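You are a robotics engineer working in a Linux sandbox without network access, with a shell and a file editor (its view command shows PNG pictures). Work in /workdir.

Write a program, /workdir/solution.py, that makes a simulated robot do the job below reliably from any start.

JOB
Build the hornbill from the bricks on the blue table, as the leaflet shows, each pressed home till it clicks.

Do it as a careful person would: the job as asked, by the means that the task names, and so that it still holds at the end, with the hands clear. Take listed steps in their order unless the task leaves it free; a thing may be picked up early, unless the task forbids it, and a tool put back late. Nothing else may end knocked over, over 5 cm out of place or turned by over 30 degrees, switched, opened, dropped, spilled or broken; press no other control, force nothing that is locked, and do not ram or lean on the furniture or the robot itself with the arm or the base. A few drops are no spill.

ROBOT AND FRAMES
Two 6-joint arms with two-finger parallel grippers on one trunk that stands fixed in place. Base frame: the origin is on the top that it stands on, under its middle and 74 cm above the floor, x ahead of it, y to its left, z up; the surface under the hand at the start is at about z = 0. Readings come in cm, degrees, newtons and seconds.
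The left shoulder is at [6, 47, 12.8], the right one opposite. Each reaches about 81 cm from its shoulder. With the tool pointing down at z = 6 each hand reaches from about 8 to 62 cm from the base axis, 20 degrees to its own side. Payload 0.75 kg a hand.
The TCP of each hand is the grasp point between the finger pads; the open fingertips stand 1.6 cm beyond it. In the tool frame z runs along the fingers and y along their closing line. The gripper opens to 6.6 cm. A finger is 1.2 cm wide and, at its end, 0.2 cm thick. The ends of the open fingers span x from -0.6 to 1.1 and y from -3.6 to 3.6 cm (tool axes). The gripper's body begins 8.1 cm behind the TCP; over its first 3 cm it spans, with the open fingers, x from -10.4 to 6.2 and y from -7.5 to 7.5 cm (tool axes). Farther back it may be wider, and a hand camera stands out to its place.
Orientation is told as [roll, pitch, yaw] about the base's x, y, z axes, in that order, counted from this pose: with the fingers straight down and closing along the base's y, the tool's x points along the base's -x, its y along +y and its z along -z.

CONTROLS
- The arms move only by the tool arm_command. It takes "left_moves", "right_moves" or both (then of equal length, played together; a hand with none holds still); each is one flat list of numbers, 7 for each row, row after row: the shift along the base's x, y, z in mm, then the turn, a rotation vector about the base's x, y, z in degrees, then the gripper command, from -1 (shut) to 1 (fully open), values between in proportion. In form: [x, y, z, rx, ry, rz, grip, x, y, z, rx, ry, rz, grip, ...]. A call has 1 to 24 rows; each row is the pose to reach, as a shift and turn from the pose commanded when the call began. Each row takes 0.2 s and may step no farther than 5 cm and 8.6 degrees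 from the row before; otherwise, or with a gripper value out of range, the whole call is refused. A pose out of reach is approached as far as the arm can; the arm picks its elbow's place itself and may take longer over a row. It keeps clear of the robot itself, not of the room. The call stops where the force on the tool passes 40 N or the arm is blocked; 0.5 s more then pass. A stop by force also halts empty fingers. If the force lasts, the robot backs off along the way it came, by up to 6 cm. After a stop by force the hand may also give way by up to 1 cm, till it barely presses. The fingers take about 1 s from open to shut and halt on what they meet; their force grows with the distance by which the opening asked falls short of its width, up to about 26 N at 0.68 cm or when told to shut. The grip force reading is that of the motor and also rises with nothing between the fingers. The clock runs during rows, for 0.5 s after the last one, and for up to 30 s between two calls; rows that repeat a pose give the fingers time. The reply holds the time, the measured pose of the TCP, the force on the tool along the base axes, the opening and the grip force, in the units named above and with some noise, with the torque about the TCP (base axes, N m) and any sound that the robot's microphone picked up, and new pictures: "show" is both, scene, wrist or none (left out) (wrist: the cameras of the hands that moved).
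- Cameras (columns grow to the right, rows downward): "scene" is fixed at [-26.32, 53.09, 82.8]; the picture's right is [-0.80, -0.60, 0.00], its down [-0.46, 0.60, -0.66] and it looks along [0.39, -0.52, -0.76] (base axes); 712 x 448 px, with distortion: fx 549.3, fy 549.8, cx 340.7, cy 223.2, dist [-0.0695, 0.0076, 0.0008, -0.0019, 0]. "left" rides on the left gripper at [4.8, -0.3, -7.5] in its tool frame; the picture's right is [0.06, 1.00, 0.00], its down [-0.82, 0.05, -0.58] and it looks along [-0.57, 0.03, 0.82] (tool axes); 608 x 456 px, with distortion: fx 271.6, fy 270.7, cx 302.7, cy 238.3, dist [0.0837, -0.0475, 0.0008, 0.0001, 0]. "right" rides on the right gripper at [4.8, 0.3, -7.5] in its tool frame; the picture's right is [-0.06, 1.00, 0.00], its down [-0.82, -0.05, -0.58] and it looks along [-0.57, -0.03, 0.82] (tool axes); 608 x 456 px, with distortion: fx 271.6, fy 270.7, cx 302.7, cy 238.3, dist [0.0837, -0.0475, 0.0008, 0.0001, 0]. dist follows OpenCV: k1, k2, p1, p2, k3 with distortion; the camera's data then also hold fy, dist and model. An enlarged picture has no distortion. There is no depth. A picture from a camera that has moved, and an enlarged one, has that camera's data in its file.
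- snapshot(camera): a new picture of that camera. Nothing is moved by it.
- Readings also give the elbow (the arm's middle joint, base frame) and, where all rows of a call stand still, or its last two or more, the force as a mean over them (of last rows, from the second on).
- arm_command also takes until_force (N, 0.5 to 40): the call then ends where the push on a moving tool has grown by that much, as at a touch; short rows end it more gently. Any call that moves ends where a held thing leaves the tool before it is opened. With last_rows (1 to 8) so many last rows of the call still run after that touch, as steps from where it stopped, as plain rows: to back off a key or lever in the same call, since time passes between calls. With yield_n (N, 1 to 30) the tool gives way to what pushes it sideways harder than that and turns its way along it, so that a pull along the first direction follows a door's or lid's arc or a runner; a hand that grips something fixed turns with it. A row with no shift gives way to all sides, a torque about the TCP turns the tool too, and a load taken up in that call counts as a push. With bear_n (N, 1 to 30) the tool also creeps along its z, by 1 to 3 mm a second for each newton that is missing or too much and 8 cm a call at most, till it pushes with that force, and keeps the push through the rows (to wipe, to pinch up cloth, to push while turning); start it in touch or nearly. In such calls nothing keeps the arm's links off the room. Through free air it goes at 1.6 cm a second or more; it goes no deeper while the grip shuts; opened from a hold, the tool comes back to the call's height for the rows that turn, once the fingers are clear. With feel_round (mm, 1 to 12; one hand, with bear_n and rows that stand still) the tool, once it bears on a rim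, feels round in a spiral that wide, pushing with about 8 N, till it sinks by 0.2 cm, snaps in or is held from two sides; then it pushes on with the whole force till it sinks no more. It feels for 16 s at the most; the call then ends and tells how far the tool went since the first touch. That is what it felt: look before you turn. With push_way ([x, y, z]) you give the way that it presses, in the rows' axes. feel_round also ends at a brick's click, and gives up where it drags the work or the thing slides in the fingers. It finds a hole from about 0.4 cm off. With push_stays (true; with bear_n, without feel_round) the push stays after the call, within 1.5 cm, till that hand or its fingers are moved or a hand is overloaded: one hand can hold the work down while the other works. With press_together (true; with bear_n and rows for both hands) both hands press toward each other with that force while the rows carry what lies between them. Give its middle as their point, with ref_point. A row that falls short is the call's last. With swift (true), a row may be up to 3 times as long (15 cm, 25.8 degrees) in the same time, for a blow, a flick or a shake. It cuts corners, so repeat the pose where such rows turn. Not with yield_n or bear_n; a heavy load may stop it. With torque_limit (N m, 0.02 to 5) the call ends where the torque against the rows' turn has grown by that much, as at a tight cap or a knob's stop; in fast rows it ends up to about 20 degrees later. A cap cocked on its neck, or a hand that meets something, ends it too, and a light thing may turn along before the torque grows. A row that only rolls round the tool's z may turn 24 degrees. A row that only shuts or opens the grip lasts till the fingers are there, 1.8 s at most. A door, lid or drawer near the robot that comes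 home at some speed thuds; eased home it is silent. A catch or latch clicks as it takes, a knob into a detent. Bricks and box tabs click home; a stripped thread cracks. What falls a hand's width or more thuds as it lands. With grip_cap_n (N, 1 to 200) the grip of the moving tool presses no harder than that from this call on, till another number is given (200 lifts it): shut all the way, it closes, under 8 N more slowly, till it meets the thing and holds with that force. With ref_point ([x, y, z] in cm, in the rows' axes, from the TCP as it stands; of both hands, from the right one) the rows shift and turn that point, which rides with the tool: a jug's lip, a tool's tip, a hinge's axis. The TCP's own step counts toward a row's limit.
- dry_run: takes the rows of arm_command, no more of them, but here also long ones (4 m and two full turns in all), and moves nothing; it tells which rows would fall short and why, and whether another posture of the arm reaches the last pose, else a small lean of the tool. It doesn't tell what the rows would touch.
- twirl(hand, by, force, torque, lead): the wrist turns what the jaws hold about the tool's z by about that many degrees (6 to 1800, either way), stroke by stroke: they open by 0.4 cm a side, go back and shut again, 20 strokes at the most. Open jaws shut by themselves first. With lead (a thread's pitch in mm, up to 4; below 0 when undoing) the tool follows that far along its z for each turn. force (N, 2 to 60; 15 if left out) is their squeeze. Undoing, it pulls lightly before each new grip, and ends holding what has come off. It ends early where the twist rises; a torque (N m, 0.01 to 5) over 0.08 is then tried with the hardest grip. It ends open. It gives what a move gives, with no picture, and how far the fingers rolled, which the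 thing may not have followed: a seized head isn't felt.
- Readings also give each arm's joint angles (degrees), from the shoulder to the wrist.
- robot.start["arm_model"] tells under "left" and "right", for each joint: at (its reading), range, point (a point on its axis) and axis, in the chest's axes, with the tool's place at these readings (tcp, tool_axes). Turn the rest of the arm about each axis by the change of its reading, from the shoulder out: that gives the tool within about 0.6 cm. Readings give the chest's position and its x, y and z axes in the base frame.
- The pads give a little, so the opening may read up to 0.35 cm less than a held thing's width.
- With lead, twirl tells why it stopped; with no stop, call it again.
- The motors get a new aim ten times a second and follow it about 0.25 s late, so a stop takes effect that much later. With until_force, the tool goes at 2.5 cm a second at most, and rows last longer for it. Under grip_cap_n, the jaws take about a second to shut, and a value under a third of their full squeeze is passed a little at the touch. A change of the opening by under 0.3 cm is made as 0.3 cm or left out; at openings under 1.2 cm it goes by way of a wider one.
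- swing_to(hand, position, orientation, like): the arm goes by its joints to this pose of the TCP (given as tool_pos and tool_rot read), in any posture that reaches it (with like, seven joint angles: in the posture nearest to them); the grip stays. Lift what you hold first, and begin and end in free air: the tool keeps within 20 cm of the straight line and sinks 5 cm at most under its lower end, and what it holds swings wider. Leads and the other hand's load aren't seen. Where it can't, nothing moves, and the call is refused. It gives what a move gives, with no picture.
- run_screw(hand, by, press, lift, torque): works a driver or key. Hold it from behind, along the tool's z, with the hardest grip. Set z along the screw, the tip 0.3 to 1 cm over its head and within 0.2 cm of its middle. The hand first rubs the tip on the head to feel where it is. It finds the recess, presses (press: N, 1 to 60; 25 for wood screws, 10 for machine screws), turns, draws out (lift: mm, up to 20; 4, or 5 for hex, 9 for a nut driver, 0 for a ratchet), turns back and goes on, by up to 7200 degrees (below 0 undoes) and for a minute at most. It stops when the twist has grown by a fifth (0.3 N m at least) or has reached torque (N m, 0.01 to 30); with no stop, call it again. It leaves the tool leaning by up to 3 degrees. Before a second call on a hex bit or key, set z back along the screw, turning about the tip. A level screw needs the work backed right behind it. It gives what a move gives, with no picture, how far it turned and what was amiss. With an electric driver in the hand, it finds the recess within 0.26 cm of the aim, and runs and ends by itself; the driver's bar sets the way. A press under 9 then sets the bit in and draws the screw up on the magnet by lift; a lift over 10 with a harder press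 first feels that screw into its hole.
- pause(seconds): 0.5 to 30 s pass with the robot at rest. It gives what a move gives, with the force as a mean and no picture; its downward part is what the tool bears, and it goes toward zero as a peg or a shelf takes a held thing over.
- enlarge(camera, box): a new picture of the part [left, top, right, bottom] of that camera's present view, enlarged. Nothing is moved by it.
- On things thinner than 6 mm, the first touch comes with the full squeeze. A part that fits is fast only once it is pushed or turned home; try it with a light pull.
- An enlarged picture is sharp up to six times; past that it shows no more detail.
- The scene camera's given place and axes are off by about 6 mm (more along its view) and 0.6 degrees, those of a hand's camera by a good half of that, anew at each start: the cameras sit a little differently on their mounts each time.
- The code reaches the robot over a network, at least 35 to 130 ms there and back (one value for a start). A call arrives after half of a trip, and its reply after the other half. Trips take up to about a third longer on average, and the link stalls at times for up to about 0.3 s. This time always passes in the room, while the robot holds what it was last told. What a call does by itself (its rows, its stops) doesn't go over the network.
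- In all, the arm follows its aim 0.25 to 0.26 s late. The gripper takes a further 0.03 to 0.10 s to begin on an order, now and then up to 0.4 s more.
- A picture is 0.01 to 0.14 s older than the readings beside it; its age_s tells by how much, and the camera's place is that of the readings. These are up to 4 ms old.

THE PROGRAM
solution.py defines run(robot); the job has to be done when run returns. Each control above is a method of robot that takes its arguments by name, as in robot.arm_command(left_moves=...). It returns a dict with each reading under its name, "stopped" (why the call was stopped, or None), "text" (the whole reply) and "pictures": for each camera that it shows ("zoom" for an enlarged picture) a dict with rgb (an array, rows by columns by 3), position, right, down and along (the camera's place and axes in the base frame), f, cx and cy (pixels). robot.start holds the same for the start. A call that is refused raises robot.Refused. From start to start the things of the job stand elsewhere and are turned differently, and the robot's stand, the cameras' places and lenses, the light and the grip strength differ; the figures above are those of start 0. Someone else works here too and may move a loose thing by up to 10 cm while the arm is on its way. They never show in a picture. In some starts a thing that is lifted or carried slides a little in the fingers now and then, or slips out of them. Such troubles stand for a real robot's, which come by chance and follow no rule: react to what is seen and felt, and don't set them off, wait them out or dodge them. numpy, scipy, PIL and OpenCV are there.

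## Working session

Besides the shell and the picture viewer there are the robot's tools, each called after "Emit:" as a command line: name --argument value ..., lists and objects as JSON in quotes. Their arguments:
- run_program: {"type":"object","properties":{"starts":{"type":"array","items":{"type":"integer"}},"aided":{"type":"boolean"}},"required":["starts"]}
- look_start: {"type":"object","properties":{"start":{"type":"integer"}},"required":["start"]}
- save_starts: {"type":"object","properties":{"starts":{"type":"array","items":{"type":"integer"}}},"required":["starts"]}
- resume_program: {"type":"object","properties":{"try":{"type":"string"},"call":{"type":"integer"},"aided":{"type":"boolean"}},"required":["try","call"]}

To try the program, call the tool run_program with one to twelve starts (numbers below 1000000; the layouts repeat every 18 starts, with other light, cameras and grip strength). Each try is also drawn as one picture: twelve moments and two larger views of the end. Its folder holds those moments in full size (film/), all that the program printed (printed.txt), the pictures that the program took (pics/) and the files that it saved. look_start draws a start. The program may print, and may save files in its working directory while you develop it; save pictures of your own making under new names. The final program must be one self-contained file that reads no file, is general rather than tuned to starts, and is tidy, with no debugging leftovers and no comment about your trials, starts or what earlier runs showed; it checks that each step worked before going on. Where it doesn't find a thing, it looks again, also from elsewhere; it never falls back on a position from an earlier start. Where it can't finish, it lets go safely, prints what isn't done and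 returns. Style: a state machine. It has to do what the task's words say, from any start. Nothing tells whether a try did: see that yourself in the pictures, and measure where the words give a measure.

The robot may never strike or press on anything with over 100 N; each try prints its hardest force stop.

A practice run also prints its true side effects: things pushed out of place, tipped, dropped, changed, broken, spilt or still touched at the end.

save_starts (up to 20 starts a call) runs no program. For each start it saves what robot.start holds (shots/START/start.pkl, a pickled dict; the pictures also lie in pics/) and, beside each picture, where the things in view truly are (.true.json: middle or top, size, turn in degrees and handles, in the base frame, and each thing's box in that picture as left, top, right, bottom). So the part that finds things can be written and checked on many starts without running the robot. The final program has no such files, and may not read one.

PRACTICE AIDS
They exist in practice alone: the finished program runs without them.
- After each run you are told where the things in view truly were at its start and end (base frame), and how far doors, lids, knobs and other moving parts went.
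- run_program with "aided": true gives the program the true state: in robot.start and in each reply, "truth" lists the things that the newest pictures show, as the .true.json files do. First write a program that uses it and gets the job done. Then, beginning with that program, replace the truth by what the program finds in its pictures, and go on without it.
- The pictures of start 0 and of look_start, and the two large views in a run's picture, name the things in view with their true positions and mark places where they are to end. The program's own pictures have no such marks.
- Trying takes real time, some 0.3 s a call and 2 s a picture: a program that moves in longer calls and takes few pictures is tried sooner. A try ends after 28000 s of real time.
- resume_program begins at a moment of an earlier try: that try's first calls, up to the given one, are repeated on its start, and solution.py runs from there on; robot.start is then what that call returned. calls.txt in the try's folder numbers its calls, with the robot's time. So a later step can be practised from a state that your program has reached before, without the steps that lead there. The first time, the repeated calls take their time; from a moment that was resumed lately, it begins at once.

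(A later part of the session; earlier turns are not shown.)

View /workdir/v/a.png

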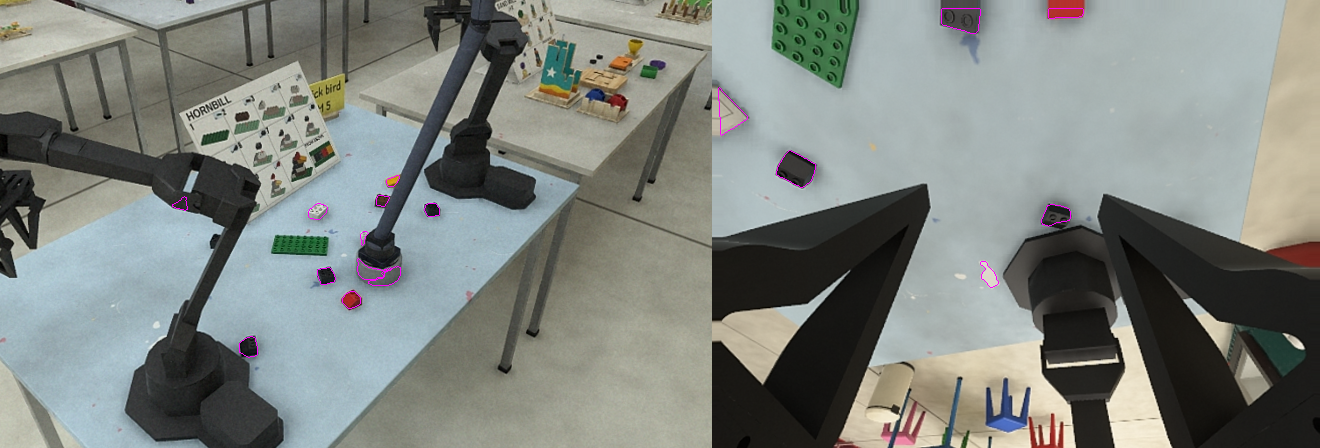

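Emit:
run_program --starts '[1,3,5,9,10,12,13,14,15,16,17]'

```text
start 1: the program ran to its end; ended at 600 s after 439 calls; force stops 0; side effects: none; picture: runs/023_start1/film.png
truly, at the start (base frame, cm): green base plate middle [13.9, 6.8, 0.5], turned 102.0 degrees; brown two-by-four brick middle [22.2, 23.3, 1.2], turned -127.0 degrees; white two-by-two sloped brick middle [11.4, -31.8, 1.2], turned -163.0 degrees; white two-by-three brick middle [9.4, 18.9, 1.2], turned 134.0 degrees; black two-by-two sloped brick middle [33.9, -1.9, 1.2], turned -149.0 degrees; black two-by-two brick middle [16.8, -26.3, 1.2], turned 176.0 degrees; black two-by-two brick middle [18.1, -12.5, 1.2], turned -133.0 degrees; yellow two-by-three sloped brick middle [14.1, 31.4, 1.2], turned -25.0 degrees; red two-by-two sloped brick middle [6.7, -11.5, 1.2], turned 49.0 degrees
truly, at the end (base frame, cm): green base plate middle [13.5, 6.4, 0.5], turned 101.0 degrees; brown two-by-four brick middle [13.5, 6.4, 1.8], turned 101.0 degrees; white two-by-two sloped brick middle [14.4, 1.7, 1.8], turned -79.0 degrees; white two-by-three brick middle [13.3, 7.2, 3.7], turned -79.0 degrees; black two-by-two sloped brick middle [13.8, 4.8, 5.7], turned -78.0 degrees; black two-by-two brick middle [13.5, 6.4, 7.6], turned 102.0 degrees; black two-by-two sloped brick middle [14.1, 3.3, 3.7], turned -79.0 degrees; black two-by-two brick middle [13.2, 8.0, 5.7], turned -79.0 degrees; yellow two-by-three sloped brick middle [12.7, 10.3, 7.6], turned 101.0 degrees; red two-by-two sloped brick middle [13.2, 8.0, 9.5], turned -79.0 degrees
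The hornbill is built.
real 748 cpu 55 strokes 40 halts 0

start 3: the program ran to its end; ended at 639 s after 494 calls; force stops 0; side effects: none; picture: runs/023_start3/film.png
truly, at the start (base frame, cm): green base plate middle [19.3, 4.5, 0.5], turned 37.0 degrees; brown two-by-four brick middle [14.0, -22.7, 1.2], turned -155.0 degrees; white two-by-two sloped brick middle [8.4, -6.8, 1.2], turned -141.0 degrees; white two-by-three brick middle [24.7, -7.7, 1.2], turned 99.0 degrees; black two-by-two sloped brick middle [4.9, 34.1, 1.2], turned 54.0 degrees; black two-by-two brick middle [7.1, 9.4, 1.2], turned 59.0 degrees; black two-by-two sloped brick middle [34.1, 16.4, 1.2], turned -147.0 degrees; black two-by-two brick middle [3.5, -27.0, 1.2], turned 142.0 degrees; yellow two-by-three sloped brick middle [18.6, -32.3, 1.2], turned 48.0 degrees; red two-by-two sloped brick middle [-1.8, 11.7, 1.2], turned 72.0 degrees; leaflet middle [45.8, -10.6, 13.3], turned -86.0 degrees
truly, at the end (base frame, cm): green base plate middle [21.1, 5.2, 0.5], turned 38.0 degrees; brown two-by-four brick middle [21.1, 5.2, 1.8], turned -142.0 degrees; white two-by-two sloped brick middle [17.3, 2.2, 1.8], turned -142.0 degrees; white two-by-three brick middle [21.7, 5.7, 3.7], turned 38.0 degrees; black two-by-two sloped brick middle [19.9, 4.2, 5.7], turned -142.0 degrees; black two-by-two brick middle [22.4, 6.2, 5.7], turned 38.0 degrees; black two-by-two sloped brick middle [18.6, 3.2, 3.7], turned -142.0 degrees; black two-by-two brick middle [21.1, 5.2, 7.6], turned -52.0 degrees; yellow two-by-three sloped brick middle [24.3, 7.7, 7.6], turned 38.0 degrees; red two-by-two sloped brick middle [22.4, 6.2, 9.5], turned -142.0 degrees
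The hornbill is built.
real 867 cpu 83 strokes 57 halts 0

start 5: the program ran to its end; ended at 674 s after 491 calls; force stops 0; side effects: none; picture: runs/023_start5/film.png
truly, at the start (base frame, cm): green base plate middle [21.8, 6.4, 0.5], turned -114.0 degrees; brown two-by-four brick middle [14.9, -12.9, 1.2], turned 94.0 degrees; white two-by-two sloped brick middle [22.7, 27.1, 1.2], turned -150.0 degrees; white two-by-three brick middle [22.9, -12.0, 1.2], turned 101.0 degrees; black two-by-two sloped brick middle [19.2, 36.3, 1.2], turned -96.0 degrees; black two-by-two brick middle [9.9, 19.3, 1.2], turned 33.0 degrees; black two-by-two sloped brick middle [34.1, 22.0, 1.2], turned -171.0 degrees; black two-by-two brick middle [-0.7, -10.0, 1.2], turned -118.0 degrees; yellow two-by-three sloped brick middle [33.6, -26.0, 1.2], turned -117.0 degrees; red two-by-two sloped brick middle [9.5, 24.9, 1.2], turned 96.0 degrees; leaflet middle [53.6, 2.6, 13.3], turned -86.0 degrees
truly, at the end (base frame, cm): green base plate middle [21.4, 9.1, 0.5], turned -115.0 degrees; brown two-by-four brick middle [21.4, 9.1, 1.8], turned 65.0 degrees; white two-by-two sloped brick middle [19.4, 4.7, 1.8], turned -115.0 degrees; white two-by-three brick middle [21.8, 9.8, 3.7], turned -115.0 degrees; black two-by-two sloped brick middle [20.7, 7.6, 5.7], turned -115.0 degrees; black two-by-two brick middle [22.1, 10.5, 5.7], turned 155.0 degrees; black two-by-two sloped brick middle [20.1, 6.2, 3.7], turned -115.0 degrees; black two-by-two brick middle [21.4, 9.1, 7.6], turned 65.0 degrees; yellow two-by-three sloped brick middle [23.1, 12.7, 7.6], turned 65.0 degrees; red two-by-two sloped brick middle [22.1, 10.5, 9.5], turned -115.0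 degrees
The hornbill is built.
real 851 cpu 62 strokes 57 halts 1

start 9: the program ran to its end; ended at 545 s after 398 calls; force stops 0; side effects: none; picture: runs/023_start9/film.png
truly, at the start (base frame, cm): green base plate middle [39.3, -6.1, 0.5], turned 123.0 degrees; brown two-by-four brick middle [23.3, -19.8, 1.2], turned 108.0 degrees; white two-by-two sloped brick middle [17.4, -0.4, 1.2], turned -141.0 degrees; white two-by-three brick middle [40.1, -23.0, 1.2], turned 174.0 degrees; black two-by-two sloped brick middle [19.1, 8.4, 1.2], turned -75.0 degrees; black two-by-two brick middle [26.2, 12.7, 1.2], turned 8.0 degrees; black two-by-two sloped brick middle [27.2, -3.1, 1.2], turned -95.0 degrees; black two-by-two brick middle [18.3, -29.1, 1.2], turned -126.0 degrees; yellow two-by-three sloped brick middle [28.8, 2.4, 1.2], turned 178.0 degrees; red two-by-two sloped brick middle [32.6, 25.1, 1.2], turned 73.0 degrees; leaflet middle [62.2, 6.5, 13.3], turned -92.0 degrees
truly, at the end (base frame, cm): green base plate middle [37.1, -7.4, 0.5], turned 124.0 degrees; brown two-by-four brick middle [37.1, -7.4, 1.8], turned 124.0 degrees; white two-by-two sloped brick middle [39.7, -11.3, 1.8], turned -56.0 degrees; white two-by-three brick middle [36.6, -6.7, 3.7], turned 124.0 degrees; black two-by-two sloped brick middle [37.9, -8.7, 5.7], turned -56.0 degrees; black two-by-two brick middle [37.1, -7.4, 7.6], turned -146.0 degrees; black two-by-two sloped brick middle [38.8, -10.0, 3.7], turned -56.0 degrees; black two-by-two brick middle [36.2, -6.0, 5.7], turned -56.0 degrees; yellow two-by-three sloped brick middle [34.8, -4.0, 7.6], turned 124.0 degrees; red two-by-two sloped brick middle [36.2, -6.0, 9.5],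 turned -56.0 degrees
The hornbill is built.
real 694 cpu 45 strokes 43 halts 0

start 10: the program ran to its end; ended at 669 s after 517 calls; force stops 0; side effects: none; picture: runs/023_start10/film.png
truly, at the start (base frame, cm): green base plate middle [19.1, -8.2, 0.5], turned 20.0 degrees; brown two-by-four brick middle [19.5, -29.4, 1.2], turned 45.0 degrees; white two-by-two sloped brick middle [29.1, 2.8, 1.2], turned -97.0 degrees; white two-by-three brick middle [38.6, 0.1, 1.2], turned -76.0 degrees; black two-by-two sloped brick middle [32.3, 24.2, 1.2], turned 45.0 degrees; black two-by-two brick middle [24.4, 43.4, 1.2], turned -76.0 degrees; black two-by-two sloped brick middle [29.7, 9.1, 1.2], turned 31.0 degrees; black two-by-two brick middle [21.6, 15.0, 1.2], turned -44.0 degrees; yellow two-by-three sloped brick middle [16.6, 1.7, 1.2], turned -174.0 degrees; red two-by-two sloped brick middle [24.5, 27.6, 1.2], turned -41.0 degrees; leaflet middle [58.0, 10.0, 13.3], turned -85.0 degrees
truly, at the end (base frame, cm): green base plate middle [19.3, -10.0, 0.5], turned 21.0 degrees; brown two-by-four brick middle [19.3, -10.0, 1.8], turned 21.0 degrees; white two-by-two sloped brick middle [14.8, -11.7, 1.8], turned -159.0 degrees; white two-by-three brick middle [20.0, -9.7, 3.7], turned -159.0 degrees; black two-by-two sloped brick middle [17.8, -10.6, 5.7], turned -159.0 degrees; black two-by-two brick middle [19.3, -10.0, 7.6], turned 21.0 degrees; black two-by-two sloped brick middle [16.3, -11.1, 3.7], turned -159.0 degrees; black two-by-two brick middle [20.8, -9.4, 5.7], turned -69.0 degrees; yellow two-by-three sloped brick middle [23.0, -8.5, 7.6], turned 21.0 degrees; red two-by-two sloped brick middle [20.8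, -9.4, 9.5], turned -159.0 degrees
The hornbill is built.
real 831 cpu 59 strokes 44 halts 0

start 12: the program ran to its end; ended at 622 s after 486 calls; force stops 0; side effects: none; picture: runs/023_start12/film.png
truly, at the start (base frame, cm): green base plate middle [16.5, 20.6, 0.5], turned -78.0 degrees; brown two-by-four brick middle [34.1, -29.0, 1.2], turned -100.0 degrees; white two-by-two sloped brick middle [36.0, -1.6, 1.2], turned -97.0 degrees; white two-by-three brick middle [8.1, -14.1, 1.2], turned 55.0 degrees; black two-by-two sloped brick middle [32.4, 26.2, 1.2], turned -109.0 degrees; black two-by-two brick middle [14.7, 4.5, 1.2], turned 164.0 degrees; black two-by-two sloped brick middle [21.7, 1.7, 1.2], turned 17.0 degrees; black two-by-two brick middle [11.9, -34.8, 1.2], turned 7.0 degrees; yellow two-by-three sloped brick middle [23.2, -28.0, 1.2], turned 35.0 degrees; red two-by-two sloped brick middle [15.8, -11.6, 1.2], turned -149.0 degrees; leaflet middle [52.2, -13.0, 13.3], turned -91.0 degrees
truly, at the end (base frame, cm): green base plate middle [17.6, 22.2, 0.5], turned -80.0 degrees; brown two-by-four brick middle [17.6, 22.2, 1.8], turned 100.0 degrees; white two-by-two sloped brick middle [18.5, 17.5, 1.8], turned -80.0 degrees; white two-by-three brick middle [17.5, 23.0, 3.7], turned 100.0 degrees; black two-by-two sloped brick middle [18.2, 19.0, 3.7], turned -80.0 degrees; black two-by-two brick middle [17.3, 23.7, 5.7], turned -80.0 degrees; black two-by-two sloped brick middle [17.9, 20.6, 5.7], turned -80.0 degrees; black two-by-two brick middle [17.6, 22.2, 7.6], turned -80.0 degrees; yellow two-by-three sloped brick middle [16.9, 26.1, 7.6], turned 100.0 degrees; red two-by-two sloped brick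 middle [17.3, 23.8, 9.5], turned -80.0 degrees
The hornbill is built.
real 774 cpu 55 strokes 42 halts 0

start 13: the program ran to its end; ended at 661 s after 490 calls; force stops 0; side effects: none; picture: runs/023_start13/film.png
truly, at the start (base frame, cm): green base plate middle [31.7, -4.4, 0.5], turned 176.0 degrees; brown two-by-four brick middle [15.1, -26.3, 1.2], turned 121.0 degrees; white two-by-two sloped brick middle [14.4, 13.9, 1.2], turned 9.0 degrees; white two-by-three brick middle [18.4, -8.8, 1.2], turned -90.0 degrees; black two-by-two sloped brick middle [19.9, 0.2, 1.2], turned 161.0 degrees; black two-by-two brick middle [24.2, 9.7, 1.2], turned -2.0 degrees; black two-by-two sloped brick middle [14.9, 22.7, 1.2], turned -6.0 degrees; black two-by-two brick middle [26.5, -21.4, 1.2], turned 174.0 degrees; yellow two-by-three sloped brick middle [9.3, -13.8, 1.2], turned -24.0 degrees; red two-by-two sloped brick middle [11.4, 4.3, 1.2], turned -26.0 degrees; leaflet middle [57.1, -17.4, 13.3], turned -92.0 degrees
truly, at the end (base frame, cm): green base plate middle [31.1, -6.8, 0.5], turned 176.0 degrees; brown two-by-four brick middle [31.1, -6.8, 1.8], turned -4.0 degrees; white two-by-two sloped brick middle [26.3, -6.5, 1.8], turned 176.0 degrees; white two-by-three brick middle [31.9, -6.8, 3.7], turned 176.0 degrees; black two-by-two sloped brick middle [27.9, -6.6, 3.7], turned 176.0 degrees; black two-by-two brick middle [31.1, -6.8, 7.6], turned 176.0 degrees; black two-by-two sloped brick middle [29.5, -6.7, 5.7], turned 176.0 degrees; black two-by-two brick middle [32.7, -6.9, 5.7], turned 176.0 degrees; yellow two-by-three sloped brick middle [35.1, -7.0, 7.6], turned -4.0 degrees; red two-by-two sloped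 brick middle [32.7, -6.9, 9.5], turned 176.0 degrees
The hornbill is built.
real 851 cpu 75 strokes 53 halts 1

start 14: the program ran to its end; ended at 659 s after 491 calls; force stops 0; side effects: none; picture: runs/023_start14/film.png
truly, at the start (base frame, cm): green base plate middle [38.3, 12.4, 0.5], turned -166.0 degrees; brown two-by-four brick middle [10.3, -23.8, 1.2], turned 89.0 degrees; white two-by-two sloped brick middle [24.1, -7.7, 1.2], turned -70.0 degrees; white two-by-three brick middle [27.7, -28.2, 1.2], turned -25.0 degrees; black two-by-two sloped brick middle [31.7, 43.8, 1.2], turned 113.0 degrees; black two-by-two brick middle [40.3, 23.8, 1.2], turned -99.0 degrees; black two-by-two sloped brick middle [15.7, 21.0, 1.2], turned -43.0 degrees; black two-by-two brick middle [16.7, -7.7, 1.2], turned 163.0 degrees; yellow two-by-three sloped brick middle [27.7, -20.1, 1.2], turned -47.0 degrees; red two-by-two sloped brick middle [16.1, 14.0, 1.2], turned 112.0 degrees; leaflet middle [60.0, 6.3, 13.3], turned -95.0 degrees
truly, at the end (base frame, cm): green base plate middle [38.2, 13.2, 0.5], turned -167.0 degrees; brown two-by-four brick middle [38.2, 13.2, 1.8], turned 13.0 degrees; white two-by-two sloped brick middle [33.5, 12.1, 1.8], turned -167.0 degrees; white two-by-three brick middle [38.9, 13.4, 3.7], turned -167.0 degrees; black two-by-two sloped brick middle [35.0, 12.5, 3.7], turned -167.0 degrees; black two-by-two brick middle [39.7, 13.6, 5.7], turned -167.0 degrees; black two-by-two sloped brick middle [36.6, 12.8, 5.7], turned -167.0 degrees; black two-by-two brick middle [38.2, 13.2, 7.6], turned 103.0 degrees; yellow two-by-three sloped brick middle [42.1, 14.1, 7.6], turned 13.0 degrees; red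 two-by-two sloped brick middle [39.7, 13.5, 9.5], turned -167.0 degrees
The hornbill is built.
real 821 cpu 66 strokes 49 halts 0

start 15: the program ran to its end; ended at 587 s after 457 calls; force stops 0; side effects: none; picture: runs/023_start15/film.png
truly, at the start (base frame, cm): green base plate middle [31.3, 0.2, 0.5], turned -100.0 degrees; brown two-by-four brick middle [35.6, -42.8, 1.2], turned -118.0 degrees; white two-by-two sloped brick middle [21.1, 4.2, 1.2], turned -114.0 degrees; white two-by-three brick middle [26.9, -39.9, 1.2], turned 175.0 degrees; black two-by-two sloped brick middle [23.6, 22.2, 1.2], turned -107.0 degrees; black two-by-two brick middle [14.7, 9.7, 1.2], turned -98.0 degrees; black two-by-two sloped brick middle [25.8, 13.5, 1.2], turned -167.0 degrees; black two-by-two brick middle [21.8, -16.5, 1.2], turned -32.0 degrees; yellow two-by-three sloped brick middle [16.3, -10.1, 1.2], turned 156.0 degrees; red two-by-two sloped brick middle [41.7, 10.3, 1.2], turned -140.0 degrees; leaflet middle [53.1, -19.8, 13.3], turned -97.0 degrees
truly, at the end (base frame, cm): green base plate middle [29.4, 3.3, 0.5], turned -101.0 degrees; white two-by-two sloped brick middle [28.5, -1.4, 1.8], turned -101.0 degrees; black two-by-two sloped brick middle [28.8, 0.2, 3.7], turned -101.0 degrees; black two-by-two sloped brick middle [29.1, 1.8, 5.7], turned -101.0 degrees; black two-by-two brick middle [29.4, 3.3, 7.6], turned 169.0 degrees; yellow two-by-three sloped brick middle [30.2, 7.3, 7.6], turned 79.0 degrees; red two-by-two sloped brick middle [29.7, 4.9, 9.5], turned -102.0 degrees
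The hornbill is built.
real 747 cpu 65 strokes 46 halts 0

start 16: the program ran to its end; ended at 612 s after 490 calls; force stops 0; side effects: none; picture: runs/023_start16/film.png
truly, at the start (base frame, cm): green base plate middle [14.6, -9.8, 0.5], turned 116.0 degrees; brown two-by-four brick middle [24.7, -29.9, 1.2], turned -22.0 degrees; white two-by-two sloped brick middle [8.5, 3.1, 1.2], turned 82.0 degrees; white two-by-three brick middle [2.3, -31.6, 1.2], turned -86.0 degrees; black two-by-two sloped brick middle [1.6, 20.2, 1.2], turned 104.0 degrees; black two-by-two brick middle [13.3, 27.3, 1.2], turned 128.0 degrees; black two-by-two sloped brick middle [27.1, 3.0, 1.2], turned -117.0 degrees; black two-by-two brick middle [27.5, -6.5, 1.2], turned 170.0 degrees; yellow two-by-three sloped brick middle [0.8, -24.6, 1.2], turned 126.0 degrees; red two-by-two sloped brick middle [5.1, 28.6, 1.2], turned -144.0 degrees; leaflet middle [48.0, -8.9, 13.3], turned -103.0 degrees
truly, at the end (base frame, cm): green base plate middle [14.1, -10.8, 0.5], turned 120.0 degrees; brown two-by-four brick middle [14.1, -10.8, 1.8], turned -60.0 degrees; white two-by-two sloped brick middle [16.5, -15.0, 1.8], turned -60.0 degrees; white two-by-three brick middle [13.7, -10.1, 3.7], turned -60.0 degrees; black two-by-two sloped brick middle [14.9, -12.2, 5.7], turned -60.0 degrees; black two-by-two brick middle [14.1, -10.8, 7.6], turned 30.0 degrees; black two-by-two sloped brick middle [15.7, -13.6, 3.7], turned -60.0 degrees; black two-by-two brick middle [13.3, -9.4, 5.7], turned -150.0 degrees; yellow two-by-three sloped brick middle [12.1, -7.4, 7.6], turned 120.0 degrees; red two-by-two sloped brick middle [13.3, -9.4, 9.5], turned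 -60.0 degrees
The hornbill is built.
real 814 cpu 67 strokes 40 halts 0

start 17: the program ran to its end; ended at 1039 s after 492 calls; force stops 0; side effects: none; picture: runs/023_start17/film.png
truly, at the start (base frame, cm): green base plate middle [30.5, -4.0, 0.5], turned -45.0 degrees; brown two-by-four brick middle [18.4, -33.0, 1.2], turned -101.0 degrees; white two-by-two sloped brick middle [7.6, 3.9, 1.2], turned -104.0 degrees; white two-by-three brick middle [29.9, -19.1, 1.2], turned 11.0 degrees; black two-by-two sloped brick middle [29.7, 16.3, 1.2], turned -173.0 degrees; black two-by-two brick middle [11.1, 30.9, 1.2], turned -47.0 degrees; black two-by-two sloped brick middle [3.7, 9.5, 1.2], turned -66.0 degrees; black two-by-two brick middle [24.5, -33.0, 1.2], turned -138.0 degrees; yellow two-by-three sloped brick middle [3.5, -20.9, 1.2], turned -65.0 degrees; red two-by-two sloped brick middle [19.4, 7.2, 1.2], turned 97.0 degrees; leaflet middle [53.8, -6.5, 13.3], turned -95.0 degrees
truly, at the end (base frame, cm): green base plate middle [30.4, -3.9, 0.5], turned -44.0 degrees; brown two-by-four brick middle [30.4, -3.9, 1.8], turned -44.0 degrees; white two-by-two sloped brick middle [7.6, 3.9, 1.2], turned -104.0 degrees; white two-by-three brick middle [29.9, -19.1, 1.2], turned 11.0 degrees; black two-by-two sloped brick middle [29.7, 16.3, 1.2], turned -173.0 degrees; black two-by-two brick middle [11.1, 30.9, 1.2], turned -47.0 degrees; black two-by-two sloped brick middle [3.7, 9.5, 1.2], turned -66.0 degrees; black two-by-two brick middle [24.5, -33.0, 1.2], turned -138.0 degrees; yellow two-by-three sloped brick middle [3.5, -20.9, 1.2], turned -65.0 degrees; red two-by-two sloped brick middle [19.4, 7.2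, 1.2], turned 97.0 degrees
Not done: the white 2x2 slope took too many tries. Still to go on: white 2x2 slope, white 2x3 brick, black 2x2 slope, black 2x2 brick, black 2x2 slope, black 2x2 brick, yellow 2x3 slope, red 2x2 slope
real 892 cpu 83 strokes 5 halts 0
```

```bash
cd /workdir && cp -r src src_v23 && grep -n "state choose right 1" runs/023_start17/log.txt | head -1; awk '$1>=70 && $1<=125' runs/023_start17/log.txt | cut -c1-170 | head -90; grep -h HALT -B3 -A3 runs/023_start{5,13}/log.txt | cut -c1-220
```

```text
84:  84 state choose right 1
  71   hold 0.82 [0.00 -0.00 -0.01 0.06 -0.07 -0.00] [-0.10 0.01 0.72]
  71   sight 0.89 [0.00 -0.02 0.02 0.16 0.07 -0.13]
  71   MISS [2.99 0.62 10.93] [0.02 -0.52 -0.86] F [1.50 1.00 1.80] lag [-2.40 1.48 2.06]
  73   hold 0.83 [0.00 0.00 -0.00 -0.09 0.04 0.01] [-0.09 0.00 0.72]
  73   sight 0.87 [0.03 0.11 -0.02 0.02 0.27 0.02]
  73   MISS [-1.28 0.65 4.22] [-0.35 0.13 -0.29] F [1.00 0.20 8.50] lag [0.74 -0.26 1.95]
  75   hold 0.83 [-0.00 -0.00 -0.00 0.13 -0.05 0.04] [-0.09 0.01 0.72]
  75   sight 0.89 [-0.05 0.02 0.02 -0.07 -0.25 0.21]
  75   MISS [0.10 -0.02 3.48] [0.07 -0.04 -0.04] F [0.90 -0.30 5.20] lag [-0.63 0.31 1.62]
  75 state press right 0
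  76   push 10 [-1.50 -4.00 9.30] 0.32 
  77   push 15 [-0.90 -2.00 16.40] 0.30 
  78   push 20 [0.70 1.50 20.30] 0.29 
  79    >> ['heard: click']
  79   push 25 [-0.30 0.20 22.00] -0.02 click
  81   hold 0.84 [-0.01 -0.01 -0.02 0.23 -0.41 0.13] [-0.09 0.01 0.69]
  81   sight 0.88 [-0.04 -0.05 0.00 -0.01 0.04 0.18]
  81   MISS [0.08 0.00 0.13] [0.10 -0.23 -0.05] F [0.60 1.20 4.00] lag [-0.41 -0.59 -0.11]
  81 state release right 0
  83 state inspect right 0
  84   sight 0.90 [0.04 0.02 -0.02 0.03 -0.10 0.10]
  84   HOME 0.89 [0.04 -0.07 -0.01] [-0.21 -0.10 0.02] True
  84 state choose right 1
  88 plan white 2x2 slope left 6.42 [-87.87 42.53 0.75 -16.74 -14.52 3.78]   
  88 state approach left 1
  92 seen left white 2x2 slope [0.00 0.00 0.00] 0.77 [8.67 5.86 -0.22] -104.46 3.61
  92 learn white 2x2 slope [1.43 1.12 0.20] lean [2.02 -2.99 0.00] 0.12
  92 state choose left 1
  96 plan white 2x2 slope right 4.21 [86.71 52.71 0.75 -11.11 0.00 0.00]   
  96 state approach right 1
 101 seen right white 2x2 slope [0.00 0.00 0.00] 0.82 [7.58 4.00 0.06] -107.67 0.38
 101 learn white 2x2 slope [-1.37 -1.52 -3.27] lean [-1.03 0.12 0.00] -0.17
 101 state choose right 1
 106 plan white 2x2 slope left 6.44 [-87.80 42.94 0.75 -19.87 -14.29 4.55]   
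 106 state approach left 1
 110 seen left white 2x2 slope [0.00 0.00 0.00] 0.73 [8.76 5.42 0.17] -104.78 0.55
 110 learn white 2x2 slope [1.24 1.47 2.90] lean [2.56 -2.99 0.00] -0.05
 110 state choose left 1
 114 plan white 2x2 slope right 4.26 [86.84 52.64 0.75 -11.62 0.00 0.00]   
 114 state approach right 1
 119 seen right white 2x2 slope [0.00 0.00 0.00] 0.86 [7.61 3.92 0.01] -107.76 0.35
 119 learn white 2x2 slope [-1.27 -1.50 -2.99] lean [-0.68 0.12 0.00] -0.18
 119 state choose right 1
 124 plan white 2x2 slope left 6.46 [-87.83 42.97 0.75 -19.93 -14.28 4.58]   
 124 state approach left 1
 289 spot cost 0.02
 292   hold 0.95 [-0.01 0.00 0.02 -0.08 0.03 -0.05] [-0.14 -0.01 0.73]
 293    >> ['stopped in row 3 (left hand): the held thing left the tool; the commanded pose is now the measured one']
 293 HALT stopped in row 3 (left hand): the held thing left the tool; the commanded pose is now the measured one
 293 state dropped left 5
 298 seen left black 2x2 slope [0.00 0.00 0.00] 0.83 [19.11 23.95 -0.24] -133.94 1.43
 298 state choose left 5
--
 295 state deliver right 5
 295 state fit_on right 5
 297    >> ['heard: thud', 'stopped in row 12 (right hand): the held thing left the tool; the commanded pose is now the measured one']
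 297 HALT stopped in row 12 (right hand): the held thing left the tool; the commanded pose is now the measured one
 297 state dropped right 5
 301 seen right brown 2x4 brick [0.00 0.00 0.00] 0.53 [53.48 57.78 -0.17] 10.51 4.06
 302 seen right white 2x2 slope [0.00 0.00 0.00] 0.32 [55.36 56.74 0.17] -13.87 5.80
```

```bash
cd /workdir && awk '$1>=286 && $1<=372' runs/023_start13/log.txt | grep -v "  hold\|  sight" | cut -c1-170 | head -90; python dev/replay.py 23/13 v/a.png 4 400 294-345
```

```text
 286 seen right black 2x2 slope [0.00 0.00 0.00] 0.85 [18.25 -0.24 -0.06] 0.19 0.43
 286 learn black 2x2 slope [-0.17 -0.26 -0.72] lean [0.34 0.65 0.00] -0.02
 286 state choose right 5
 287 plan black 2x2 slope right 0.00 [75.53 48.30 0.75 -75.35 -0.00 -0.00]   
 287 state grasp right 5
 290 learn black 2x2 slope [0.07 -0.03 -0.00] lean [0.47 0.86 0.00] -0.08
 290   off [-0.35 0.25 -3.28]
 292 learn black 2x2 slope [-0.01 0.05 0.07] lean [0.31 0.88 0.00] -0.10
 292   off [0.18 -0.16 0.04]
 293   gap 3.04
 295 state deliver right 5
 295 state fit_on right 5
 297    >> ['heard: thud', 'stopped in row 12 (right hand): the held thing left the tool; the commanded pose is now the measured one']
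 297 HALT stopped in row 12 (right hand): the held thing left the tool; the commanded pose is now the measured one
 297 state dropped right 5
 301 seen right brown 2x4 brick [0.00 0.00 0.00] 0.53 [53.48 57.78 -0.17] 10.51 4.06
 302 seen right white 2x2 slope [0.00 0.00 0.00] 0.32 [55.36 56.74 0.17] -13.87 5.80
 303 seen right black 2x2 slope [0.00 -90.00 0.00] 0.82 [20.80 -0.16 -0.26] 49.44 0.67
 303 state choose right 5
 304 plan black 2x2 slope right 1.18 [72.37 49.24 1.13 -22.93 18.99 -16.26]   TIPPED
 304 state approach right 5
 307 seen right black 2x2 slope [0.00 -90.00 0.00] 0.80 [20.75 -0.06 -0.02] 49.44 0.64
 307 learn black 2x2 slope [-0.01 0.17 0.00] lean [0.31 0.88 0.00] -0.10
 307 state choose right 5
 308 plan black 2x2 slope right 0.66 [72.45 49.41 1.11 -22.89 18.41 -16.44]   TIPPED
 308 state grasp right 5
 311 learn black 2x2 slope [0.02 -0.03 -0.04] lean [0.31 0.88 0.00] -0.10
 311   off [0.08 -0.19 -3.30]
 313 learn black 2x2 slope [0.01 0.03 0.13] lean [0.31 0.88 0.00] -0.10
 313   off [0.05 0.12 0.12]
 314   gap 3.08
 316 state deliver right 5
 316 state put_down right 5
 316 spot cost 0.08
 322   down -0.04 [2.20 0.00 1.50]
 324 state choose right 5
 325 plan black 2x2 slope right 0.50 [62.37 31.18 0.75 -62.63 0.00 0.00]   
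 325 state approach right 5
 328 seen right black 2x2 slope [0.00 0.00 0.00] 0.84 [20.26 -19.42 -0.19] 3.03 0.28
 328 learn black 2x2 slope [-0.34 -0.01 3.30] lean [0.46 0.64 0.00] 0.09
 328 state choose right 5
 329 plan black 2x2 slope right 0.00 [62.90 31.01 0.75 -59.87 0.00 0.00]   
 329 state grasp right 5
 332 learn black 2x2 slope [-0.01 0.04 -0.10] lean [0.34 1.04 0.00] -0.01
 332   off [0.35 -0.21 -3.20]
 334 learn black 2x2 slope [0.03 -0.01 0.16] lean [0.38 0.97 0.00] -0.03
 334   off [-0.33 -0.02 -0.02]
 336 learn black 2x2 slope [0.00 0.02 0.08] lean [0.30 0.94 0.00] -0.01
 336   off [0.19 0.15 0.07]
 337   gap 3.04
 339 state deliver right 5
 339 state fit_on right 5
 343   MISS [1.46 0.27 32.27] [1.90 -0.50 0.83] F [0.10 1.50 1.50] lag [5.20 1.35 -6.61]
 343 learn green base plate [0.09 0.04 0.00] lean [-0.07 0.38 0.00] -0.09
 345   MISS [6.57 2.44 8.14] [-0.06 -0.30 -0.67] F [0.60 1.60 2.10] lag [-0.65 -2.17 -0.85]
 347   MISS [0.21 -0.11 3.65] [-0.04 0.10 -0.12] F [1.30 2.00 9.40] lag [-0.03 0.08 1.49]
 347 state press right 5
 348   push 10 [0.70 0.90 7.90] 0.24 
 349    >> ['heard: click']
 349   push 15 [-0.10 -0.90 10.60] -0.05 click
 350    >> ['heard: pop']
 351   MISS [0.49 0.12 -0.09] [0.14 -0.36 0.25] F [-0.90 -0.30 4.10] lag [-1.54 -1.32 -0.58]
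 351 state release right 5
 353 state inspect right 5
 354   HOME 0.82 [0.11 0.25 -0.27] [0.44 0.15 0.28] False
 354 state tamp right 5
 359   push 12 [2.70 4.30 11.70] 0.01 
 360    >> ['heard: click']
 360   push 20 [0.00 -1.90 17.70] -0.00 click
 363 state inspect right 5
 364   HOME 0.80 [0.11 0.11 -0.57] [-0.31 0.09 0.11] True
 364 state choose right 6
 368 plan black 2x2 brick left 4.80 [-64.01 41.72 0.75 62.59 0.00 0.00]   
 368 state approach left 6
 372 seen left black 2x2 brick [0.00 0.00 0.00] 0.79 [23.93 10.02 0.04] 1.20 0.93
 372 learn black 2x2 brick [-0.24 0.56 2.62] lean [2.72 -0.55 0.00] -0.13
 372 state choose left 6
```

View /workdir/v/a.png

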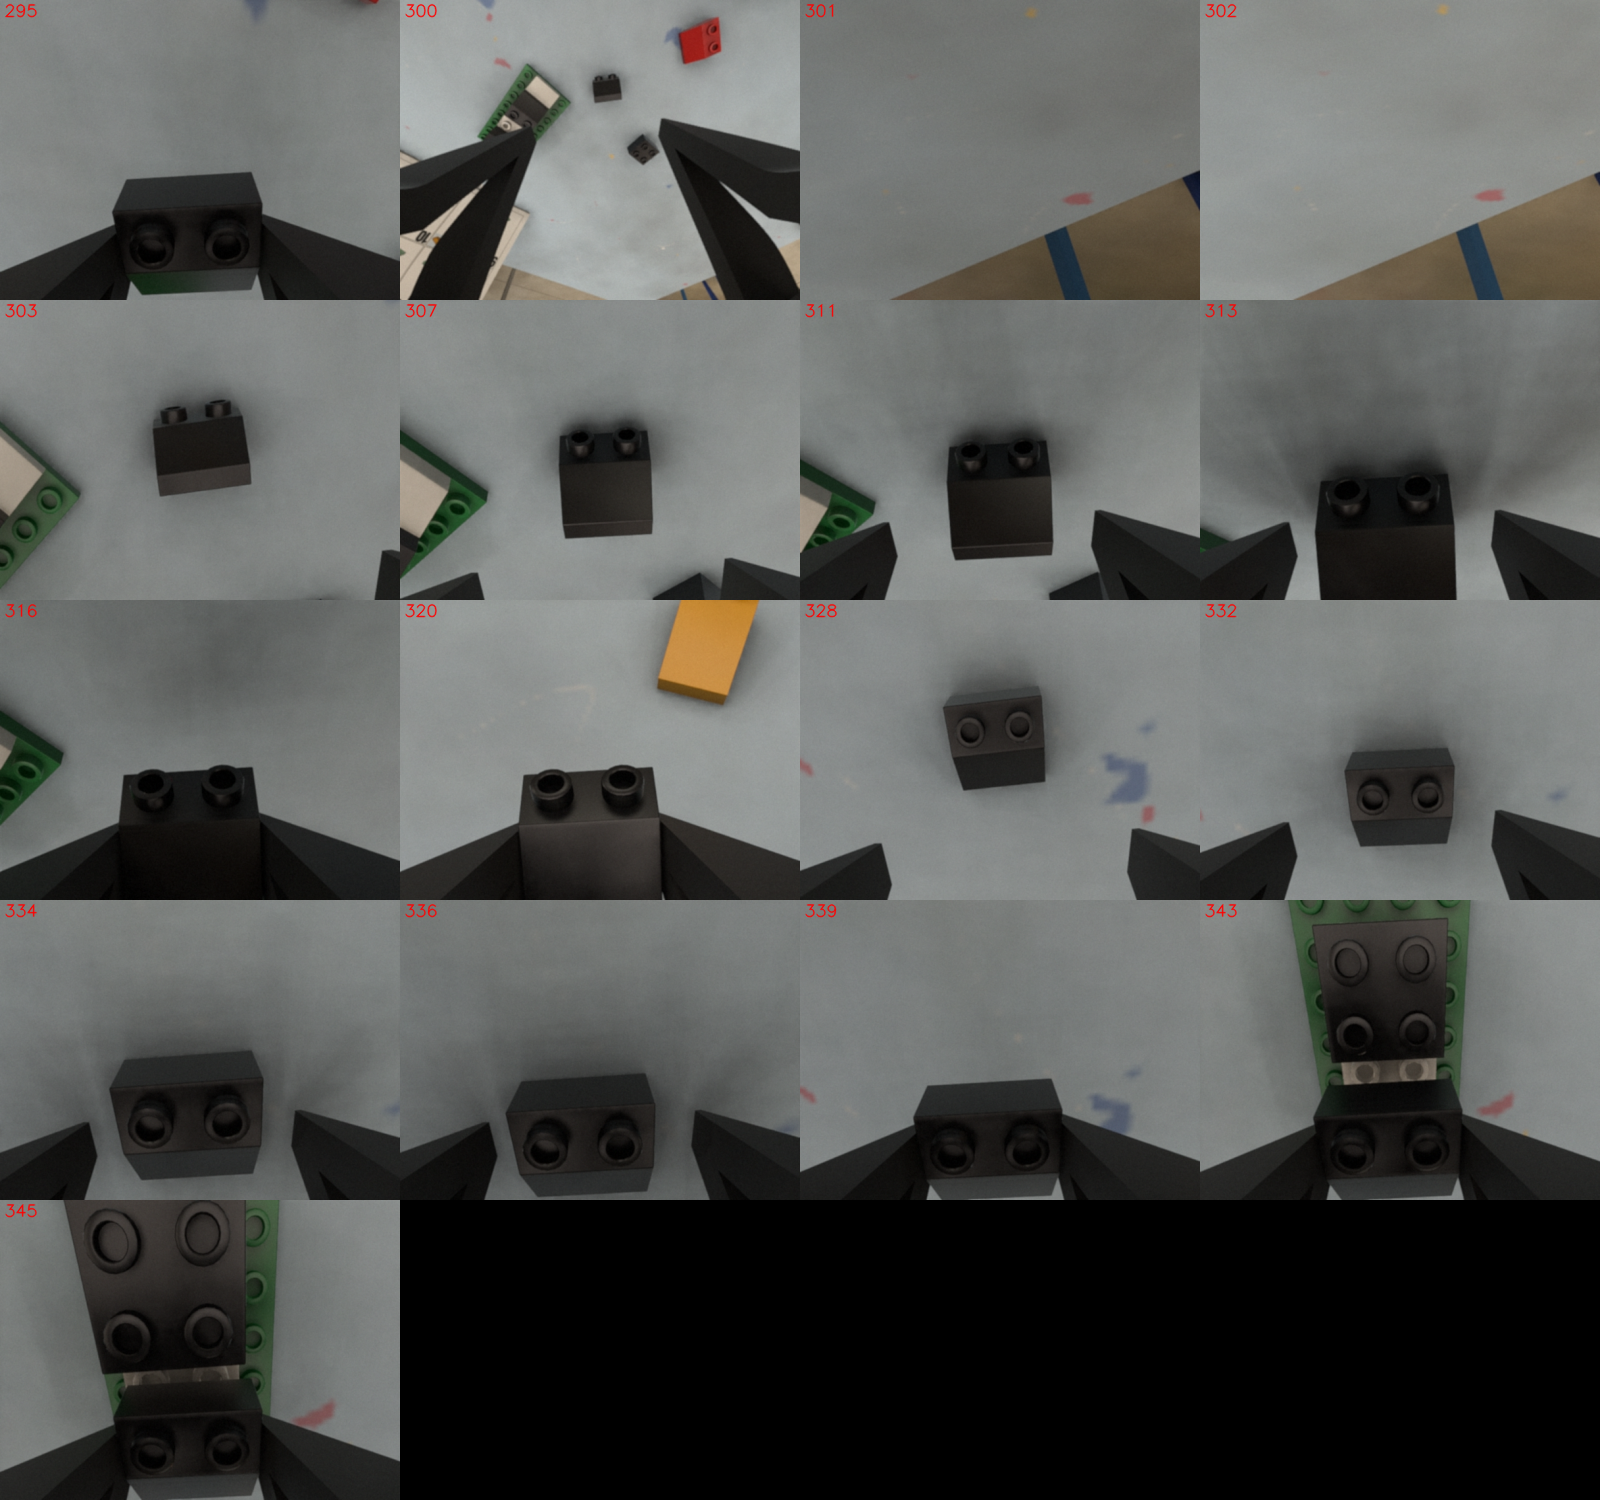

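```bash
cd /workdir && grep -h "pop'" -B3 -A0 runs/023_start*/log.txt | cut -c1-150 | head -60; echo; grep -c "state tamp" runs/023_start*/log.txt; cat runs/023_start*/log.txt | grep " seen " | python -c "
import sys,re,collections
import numpy as np
d=collections.defaultdict(list)
for l in sys.stdin:
    m=re.match(r'\s*\d+ seen (\w+) (.*?) \[(.*?)\] ([\d.]+) \[(.*?)\]',l)
    d[('scene' if m[1]=='scene' else 'hand','plate' if 'plate' in m[2] else 'brick')].append(float(m[4]))
for k,v in d.items(): print(k,len(v),np.histogram(v,bins=[0,.2,.3,.4,.45,.5,.55,.6,.65,.7,.75,.8,1])[0])
"; grep " seen " runs/023_start*/log.txt | awk '{for(i=1;i<=NF;i++) if($i ~ /\]$/){s=$(i+1);break}; if(s>0.4 && s<0.66) print}' | cut -c9-150
```

```text
 422   push 15 [0.00 -2.00 12.20] 0.02 
 423    >> ['heard: click']
 423   push 20 [-1.80 0.00 15.20] 0.02 click
 424    >> ['heard: pop']
--
 348   push 10 [0.70 0.90 7.90] 0.24 
 349    >> ['heard: click']
 349   push 15 [-0.10 -0.90 10.60] -0.05 click
 350    >> ['heard: pop']
--
 260   push 10 [-0.30 -0.70 8.50] 0.28 
 261    >> ['heard: click']
 261   push 15 [0.00 0.10 10.40] -0.04 click
 262    >> ['heard: pop']

runs/023_start1/log.txt:1
runs/023_start10/log.txt:0
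runs/023_start12/log.txt:0
runs/023_start13/log.txt:1
runs/023_start14/log.txt:1
runs/023_start15/log.txt:0
runs/023_start16/log.txt:0
runs/023_start17/log.txt:0
runs/023_start3/log.txt:0
runs/023_start5/log.txt:0
runs/023_start9/log.txt:0
('scene', 'plate') 11 [0 0 2 0 1 0 2 0 2 4 0 0]
('scene', 'brick') 194 [84 16  8  1  1  0  0  2  6  8 17 51]
('hand', 'plate') 25 [ 0  0  0  0  0  0  0  0  5 16  4  0]
('hand', 'brick') 220 [ 13   3   2   0   0   1   0   0   1  28  30 142]
_start10/log.txt:   9 seen scene green base plate [0.00 0.00 0.00] 0.49 [18.88 -7.35 0.56] 20.06 0.22
_start10/log.txt:  10 seen scene brown 2x4 brick [0.00 0.00 0.00] 0.43 [19.52 -28.47 0.32] 45.31 0.45
_start12/log.txt:   8 seen scene green base plate [0.00 0.00 0.00] 0.59 [16.36 20.83 -0.17] 101.53 0.14
_start13/log.txt: 301 seen right brown 2x4 brick [0.00 0.00 0.00] 0.53 [53.48 57.78 -0.17] 10.51 4.06
_start14/log.txt:  11 seen scene white 2x2 slope [0.00 0.00 0.00] 0.61 [22.94 -6.02 -1.82] -69.64 0.24
_start15/log.txt:  99 seen left green base plate [0.00 0.00 0.00] 0.65 [30.27 3.40 -0.25] 76.22 4.06
_start16/log.txt:   9 seen scene green base plate [0.00 0.00 0.00] 0.65 [14.89 -9.43 -0.68] 116.02 0.03
_start16/log.txt:  25 seen scene red 2x2 slope [0.00 0.00 0.00] 0.48 [6.04 29.77 -1.61] -143.52 0.11
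_start17/log.txt:  13 seen scene white 2x2 slope [0.00 0.00 0.00] 0.65 [6.79 3.44 -0.11] -104.61 1.10
_start5/log.txt:  21 seen scene yellow 2x3 slope [0.00 0.00 0.00] 0.61 [33.63 -26.03 -0.13] -116.40 0.56
_start9/log.txt:   9 seen scene green base plate [0.00 0.00 0.00] 0.59 [41.08 -7.94 1.39] 123.19 1.30
```

```bash
cd /workdir && grep " seen .*plate" runs/023_start*/log.txt | awk '{for(i=1;i<=NF;i++) if($i ~ /\]$/){s=$(i+1);break}; if(s<0.7) print}' | cut -c9-150; grep " seen scene" runs/023_start*/log.txt | awk '{for(i=1;i<=NF;i++) if($i ~ /\]$/){s=$(i+1);break}; if(s>0.28 && s<0.45) print}' | cut -c9-150; for s in 1 3 5 9 10 12 13 14 15 16 17; do echo -n "$s: "; grep -m1 "state choose" runs/023_start$s/log.txt; done
```

```text
_start10/log.txt:   9 seen scene green base plate [0.00 0.00 0.00] 0.49 [18.88 -7.35 0.56] 20.06 0.22
_start12/log.txt:   8 seen scene green base plate [0.00 0.00 0.00] 0.59 [16.36 20.83 -0.17] 101.53 0.14
_start13/log.txt:   9 seen scene green base plate [0.00 0.00 0.00] 0.68 [31.21 -4.06 -0.80] -3.65 0.21
_start13/log.txt:  46 seen right green base plate [0.00 0.00 0.00] 0.69 [31.85 -3.96 0.12] -1.68 0.80
_start13/log.txt: 101 seen left green base plate [0.00 0.00 0.00] 0.69 [30.87 -4.43 0.23] -2.21 3.40
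_start13/log.txt: 144 seen right green base plate [0.00 0.00 0.00] 0.69 [31.80 -4.36 -0.03] -2.30 0.07
_start15/log.txt:  99 seen left green base plate [0.00 0.00 0.00] 0.65 [30.27 3.40 -0.25] 76.22 4.06
_start16/log.txt:   9 seen scene green base plate [0.00 0.00 0.00] 0.65 [14.89 -9.43 -0.68] 116.02 0.03
_start17/log.txt:   9 seen scene green base plate [0.00 0.00 0.00] 0.39 [29.85 -4.56 -0.23] 135.16 0.55
_start17/log.txt:  26 seen scene green base plate [0.00 0.00 0.00] 0.37 [29.68 -4.36 -0.04] 135.11 0.51
_start3/log.txt:  54 seen right green base plate [0.00 0.00 0.00] 0.69 [19.39 6.18 0.19] 36.77 3.11
_start9/log.txt:   9 seen scene green base plate [0.00 0.00 0.00] 0.59 [41.08 -7.94 1.39] 123.19 1.30
_start10/log.txt:  10 seen scene brown 2x4 brick [0.00 0.00 0.00] 0.43 [19.52 -28.47 0.32] 45.31 0.45
_start13/log.txt:  18 seen scene black 2x2 slope [0.00 0.00 0.00] 0.32 [14.27 23.31 -0.30] -6.23 0.26
_start13/log.txt:  27 seen scene black 2x2 slope [0.00 0.00 0.00] 0.31 [14.32 23.24 -0.50] -5.89 0.31
_start13/log.txt:  36 seen scene black 2x2 slope [0.00 0.00 0.00] 0.32 [14.40 23.11 -0.81] -5.60 0.35
_start14/log.txt:  16 seen scene black 2x2 slope [0.00 0.00 0.00] 0.29 [41.24 -5.35 -0.43] -52.17 2.63
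_start14/log.txt:  24 seen scene black 2x2 slope [0.00 0.00 0.00] 0.29 [41.49 -5.71 -0.44] -52.22 5.87
_start17/log.txt:   9 seen scene green base plate [0.00 0.00 0.00] 0.39 [29.85 -4.56 -0.23] 135.16 0.55
_start17/log.txt:  26 seen scene green base plate [0.00 0.00 0.00] 0.37 [29.68 -4.36 -0.04] 135.11 0.51
_start3/log.txt:  11 seen scene white 2x2 slope [0.00 0.00 0.00] 0.34 [8.55 -6.53 -0.16] -142.15 0.61
_start3/log.txt:  18 seen scene yellow 2x3 slope [0.00 0.00 0.00] 0.33 [18.82 -32.32 -0.22] 48.06 0.62
_start3/log.txt:  25 seen scene white 2x2 slope [0.00 0.00 0.00] 0.33 [8.35 -6.27 0.07] -142.24 0.50
_start3/log.txt:  28 seen scene yellow 2x3 slope [0.00 0.00 0.00] 0.33 [18.78 -32.27 -0.18] 48.09 0.61
_start5/log.txt:  32 seen scene black 2x2 slope [0.00 0.00 0.00] 0.35 [33.58 -14.09 1.60] -130.05 6.95
1:   22 state choose right 0
3:   50 state choose right 0
5:   35 state choose right 0
9:   20 state choose right 0
10:   36 state choose right 0
12:   21 state choose right 0
13:   42 state choose right 0
14:   32 state choose right 0
15:   45 state choose right 0
16:   53 state choose right 0
17:   49 state choose right 0
```

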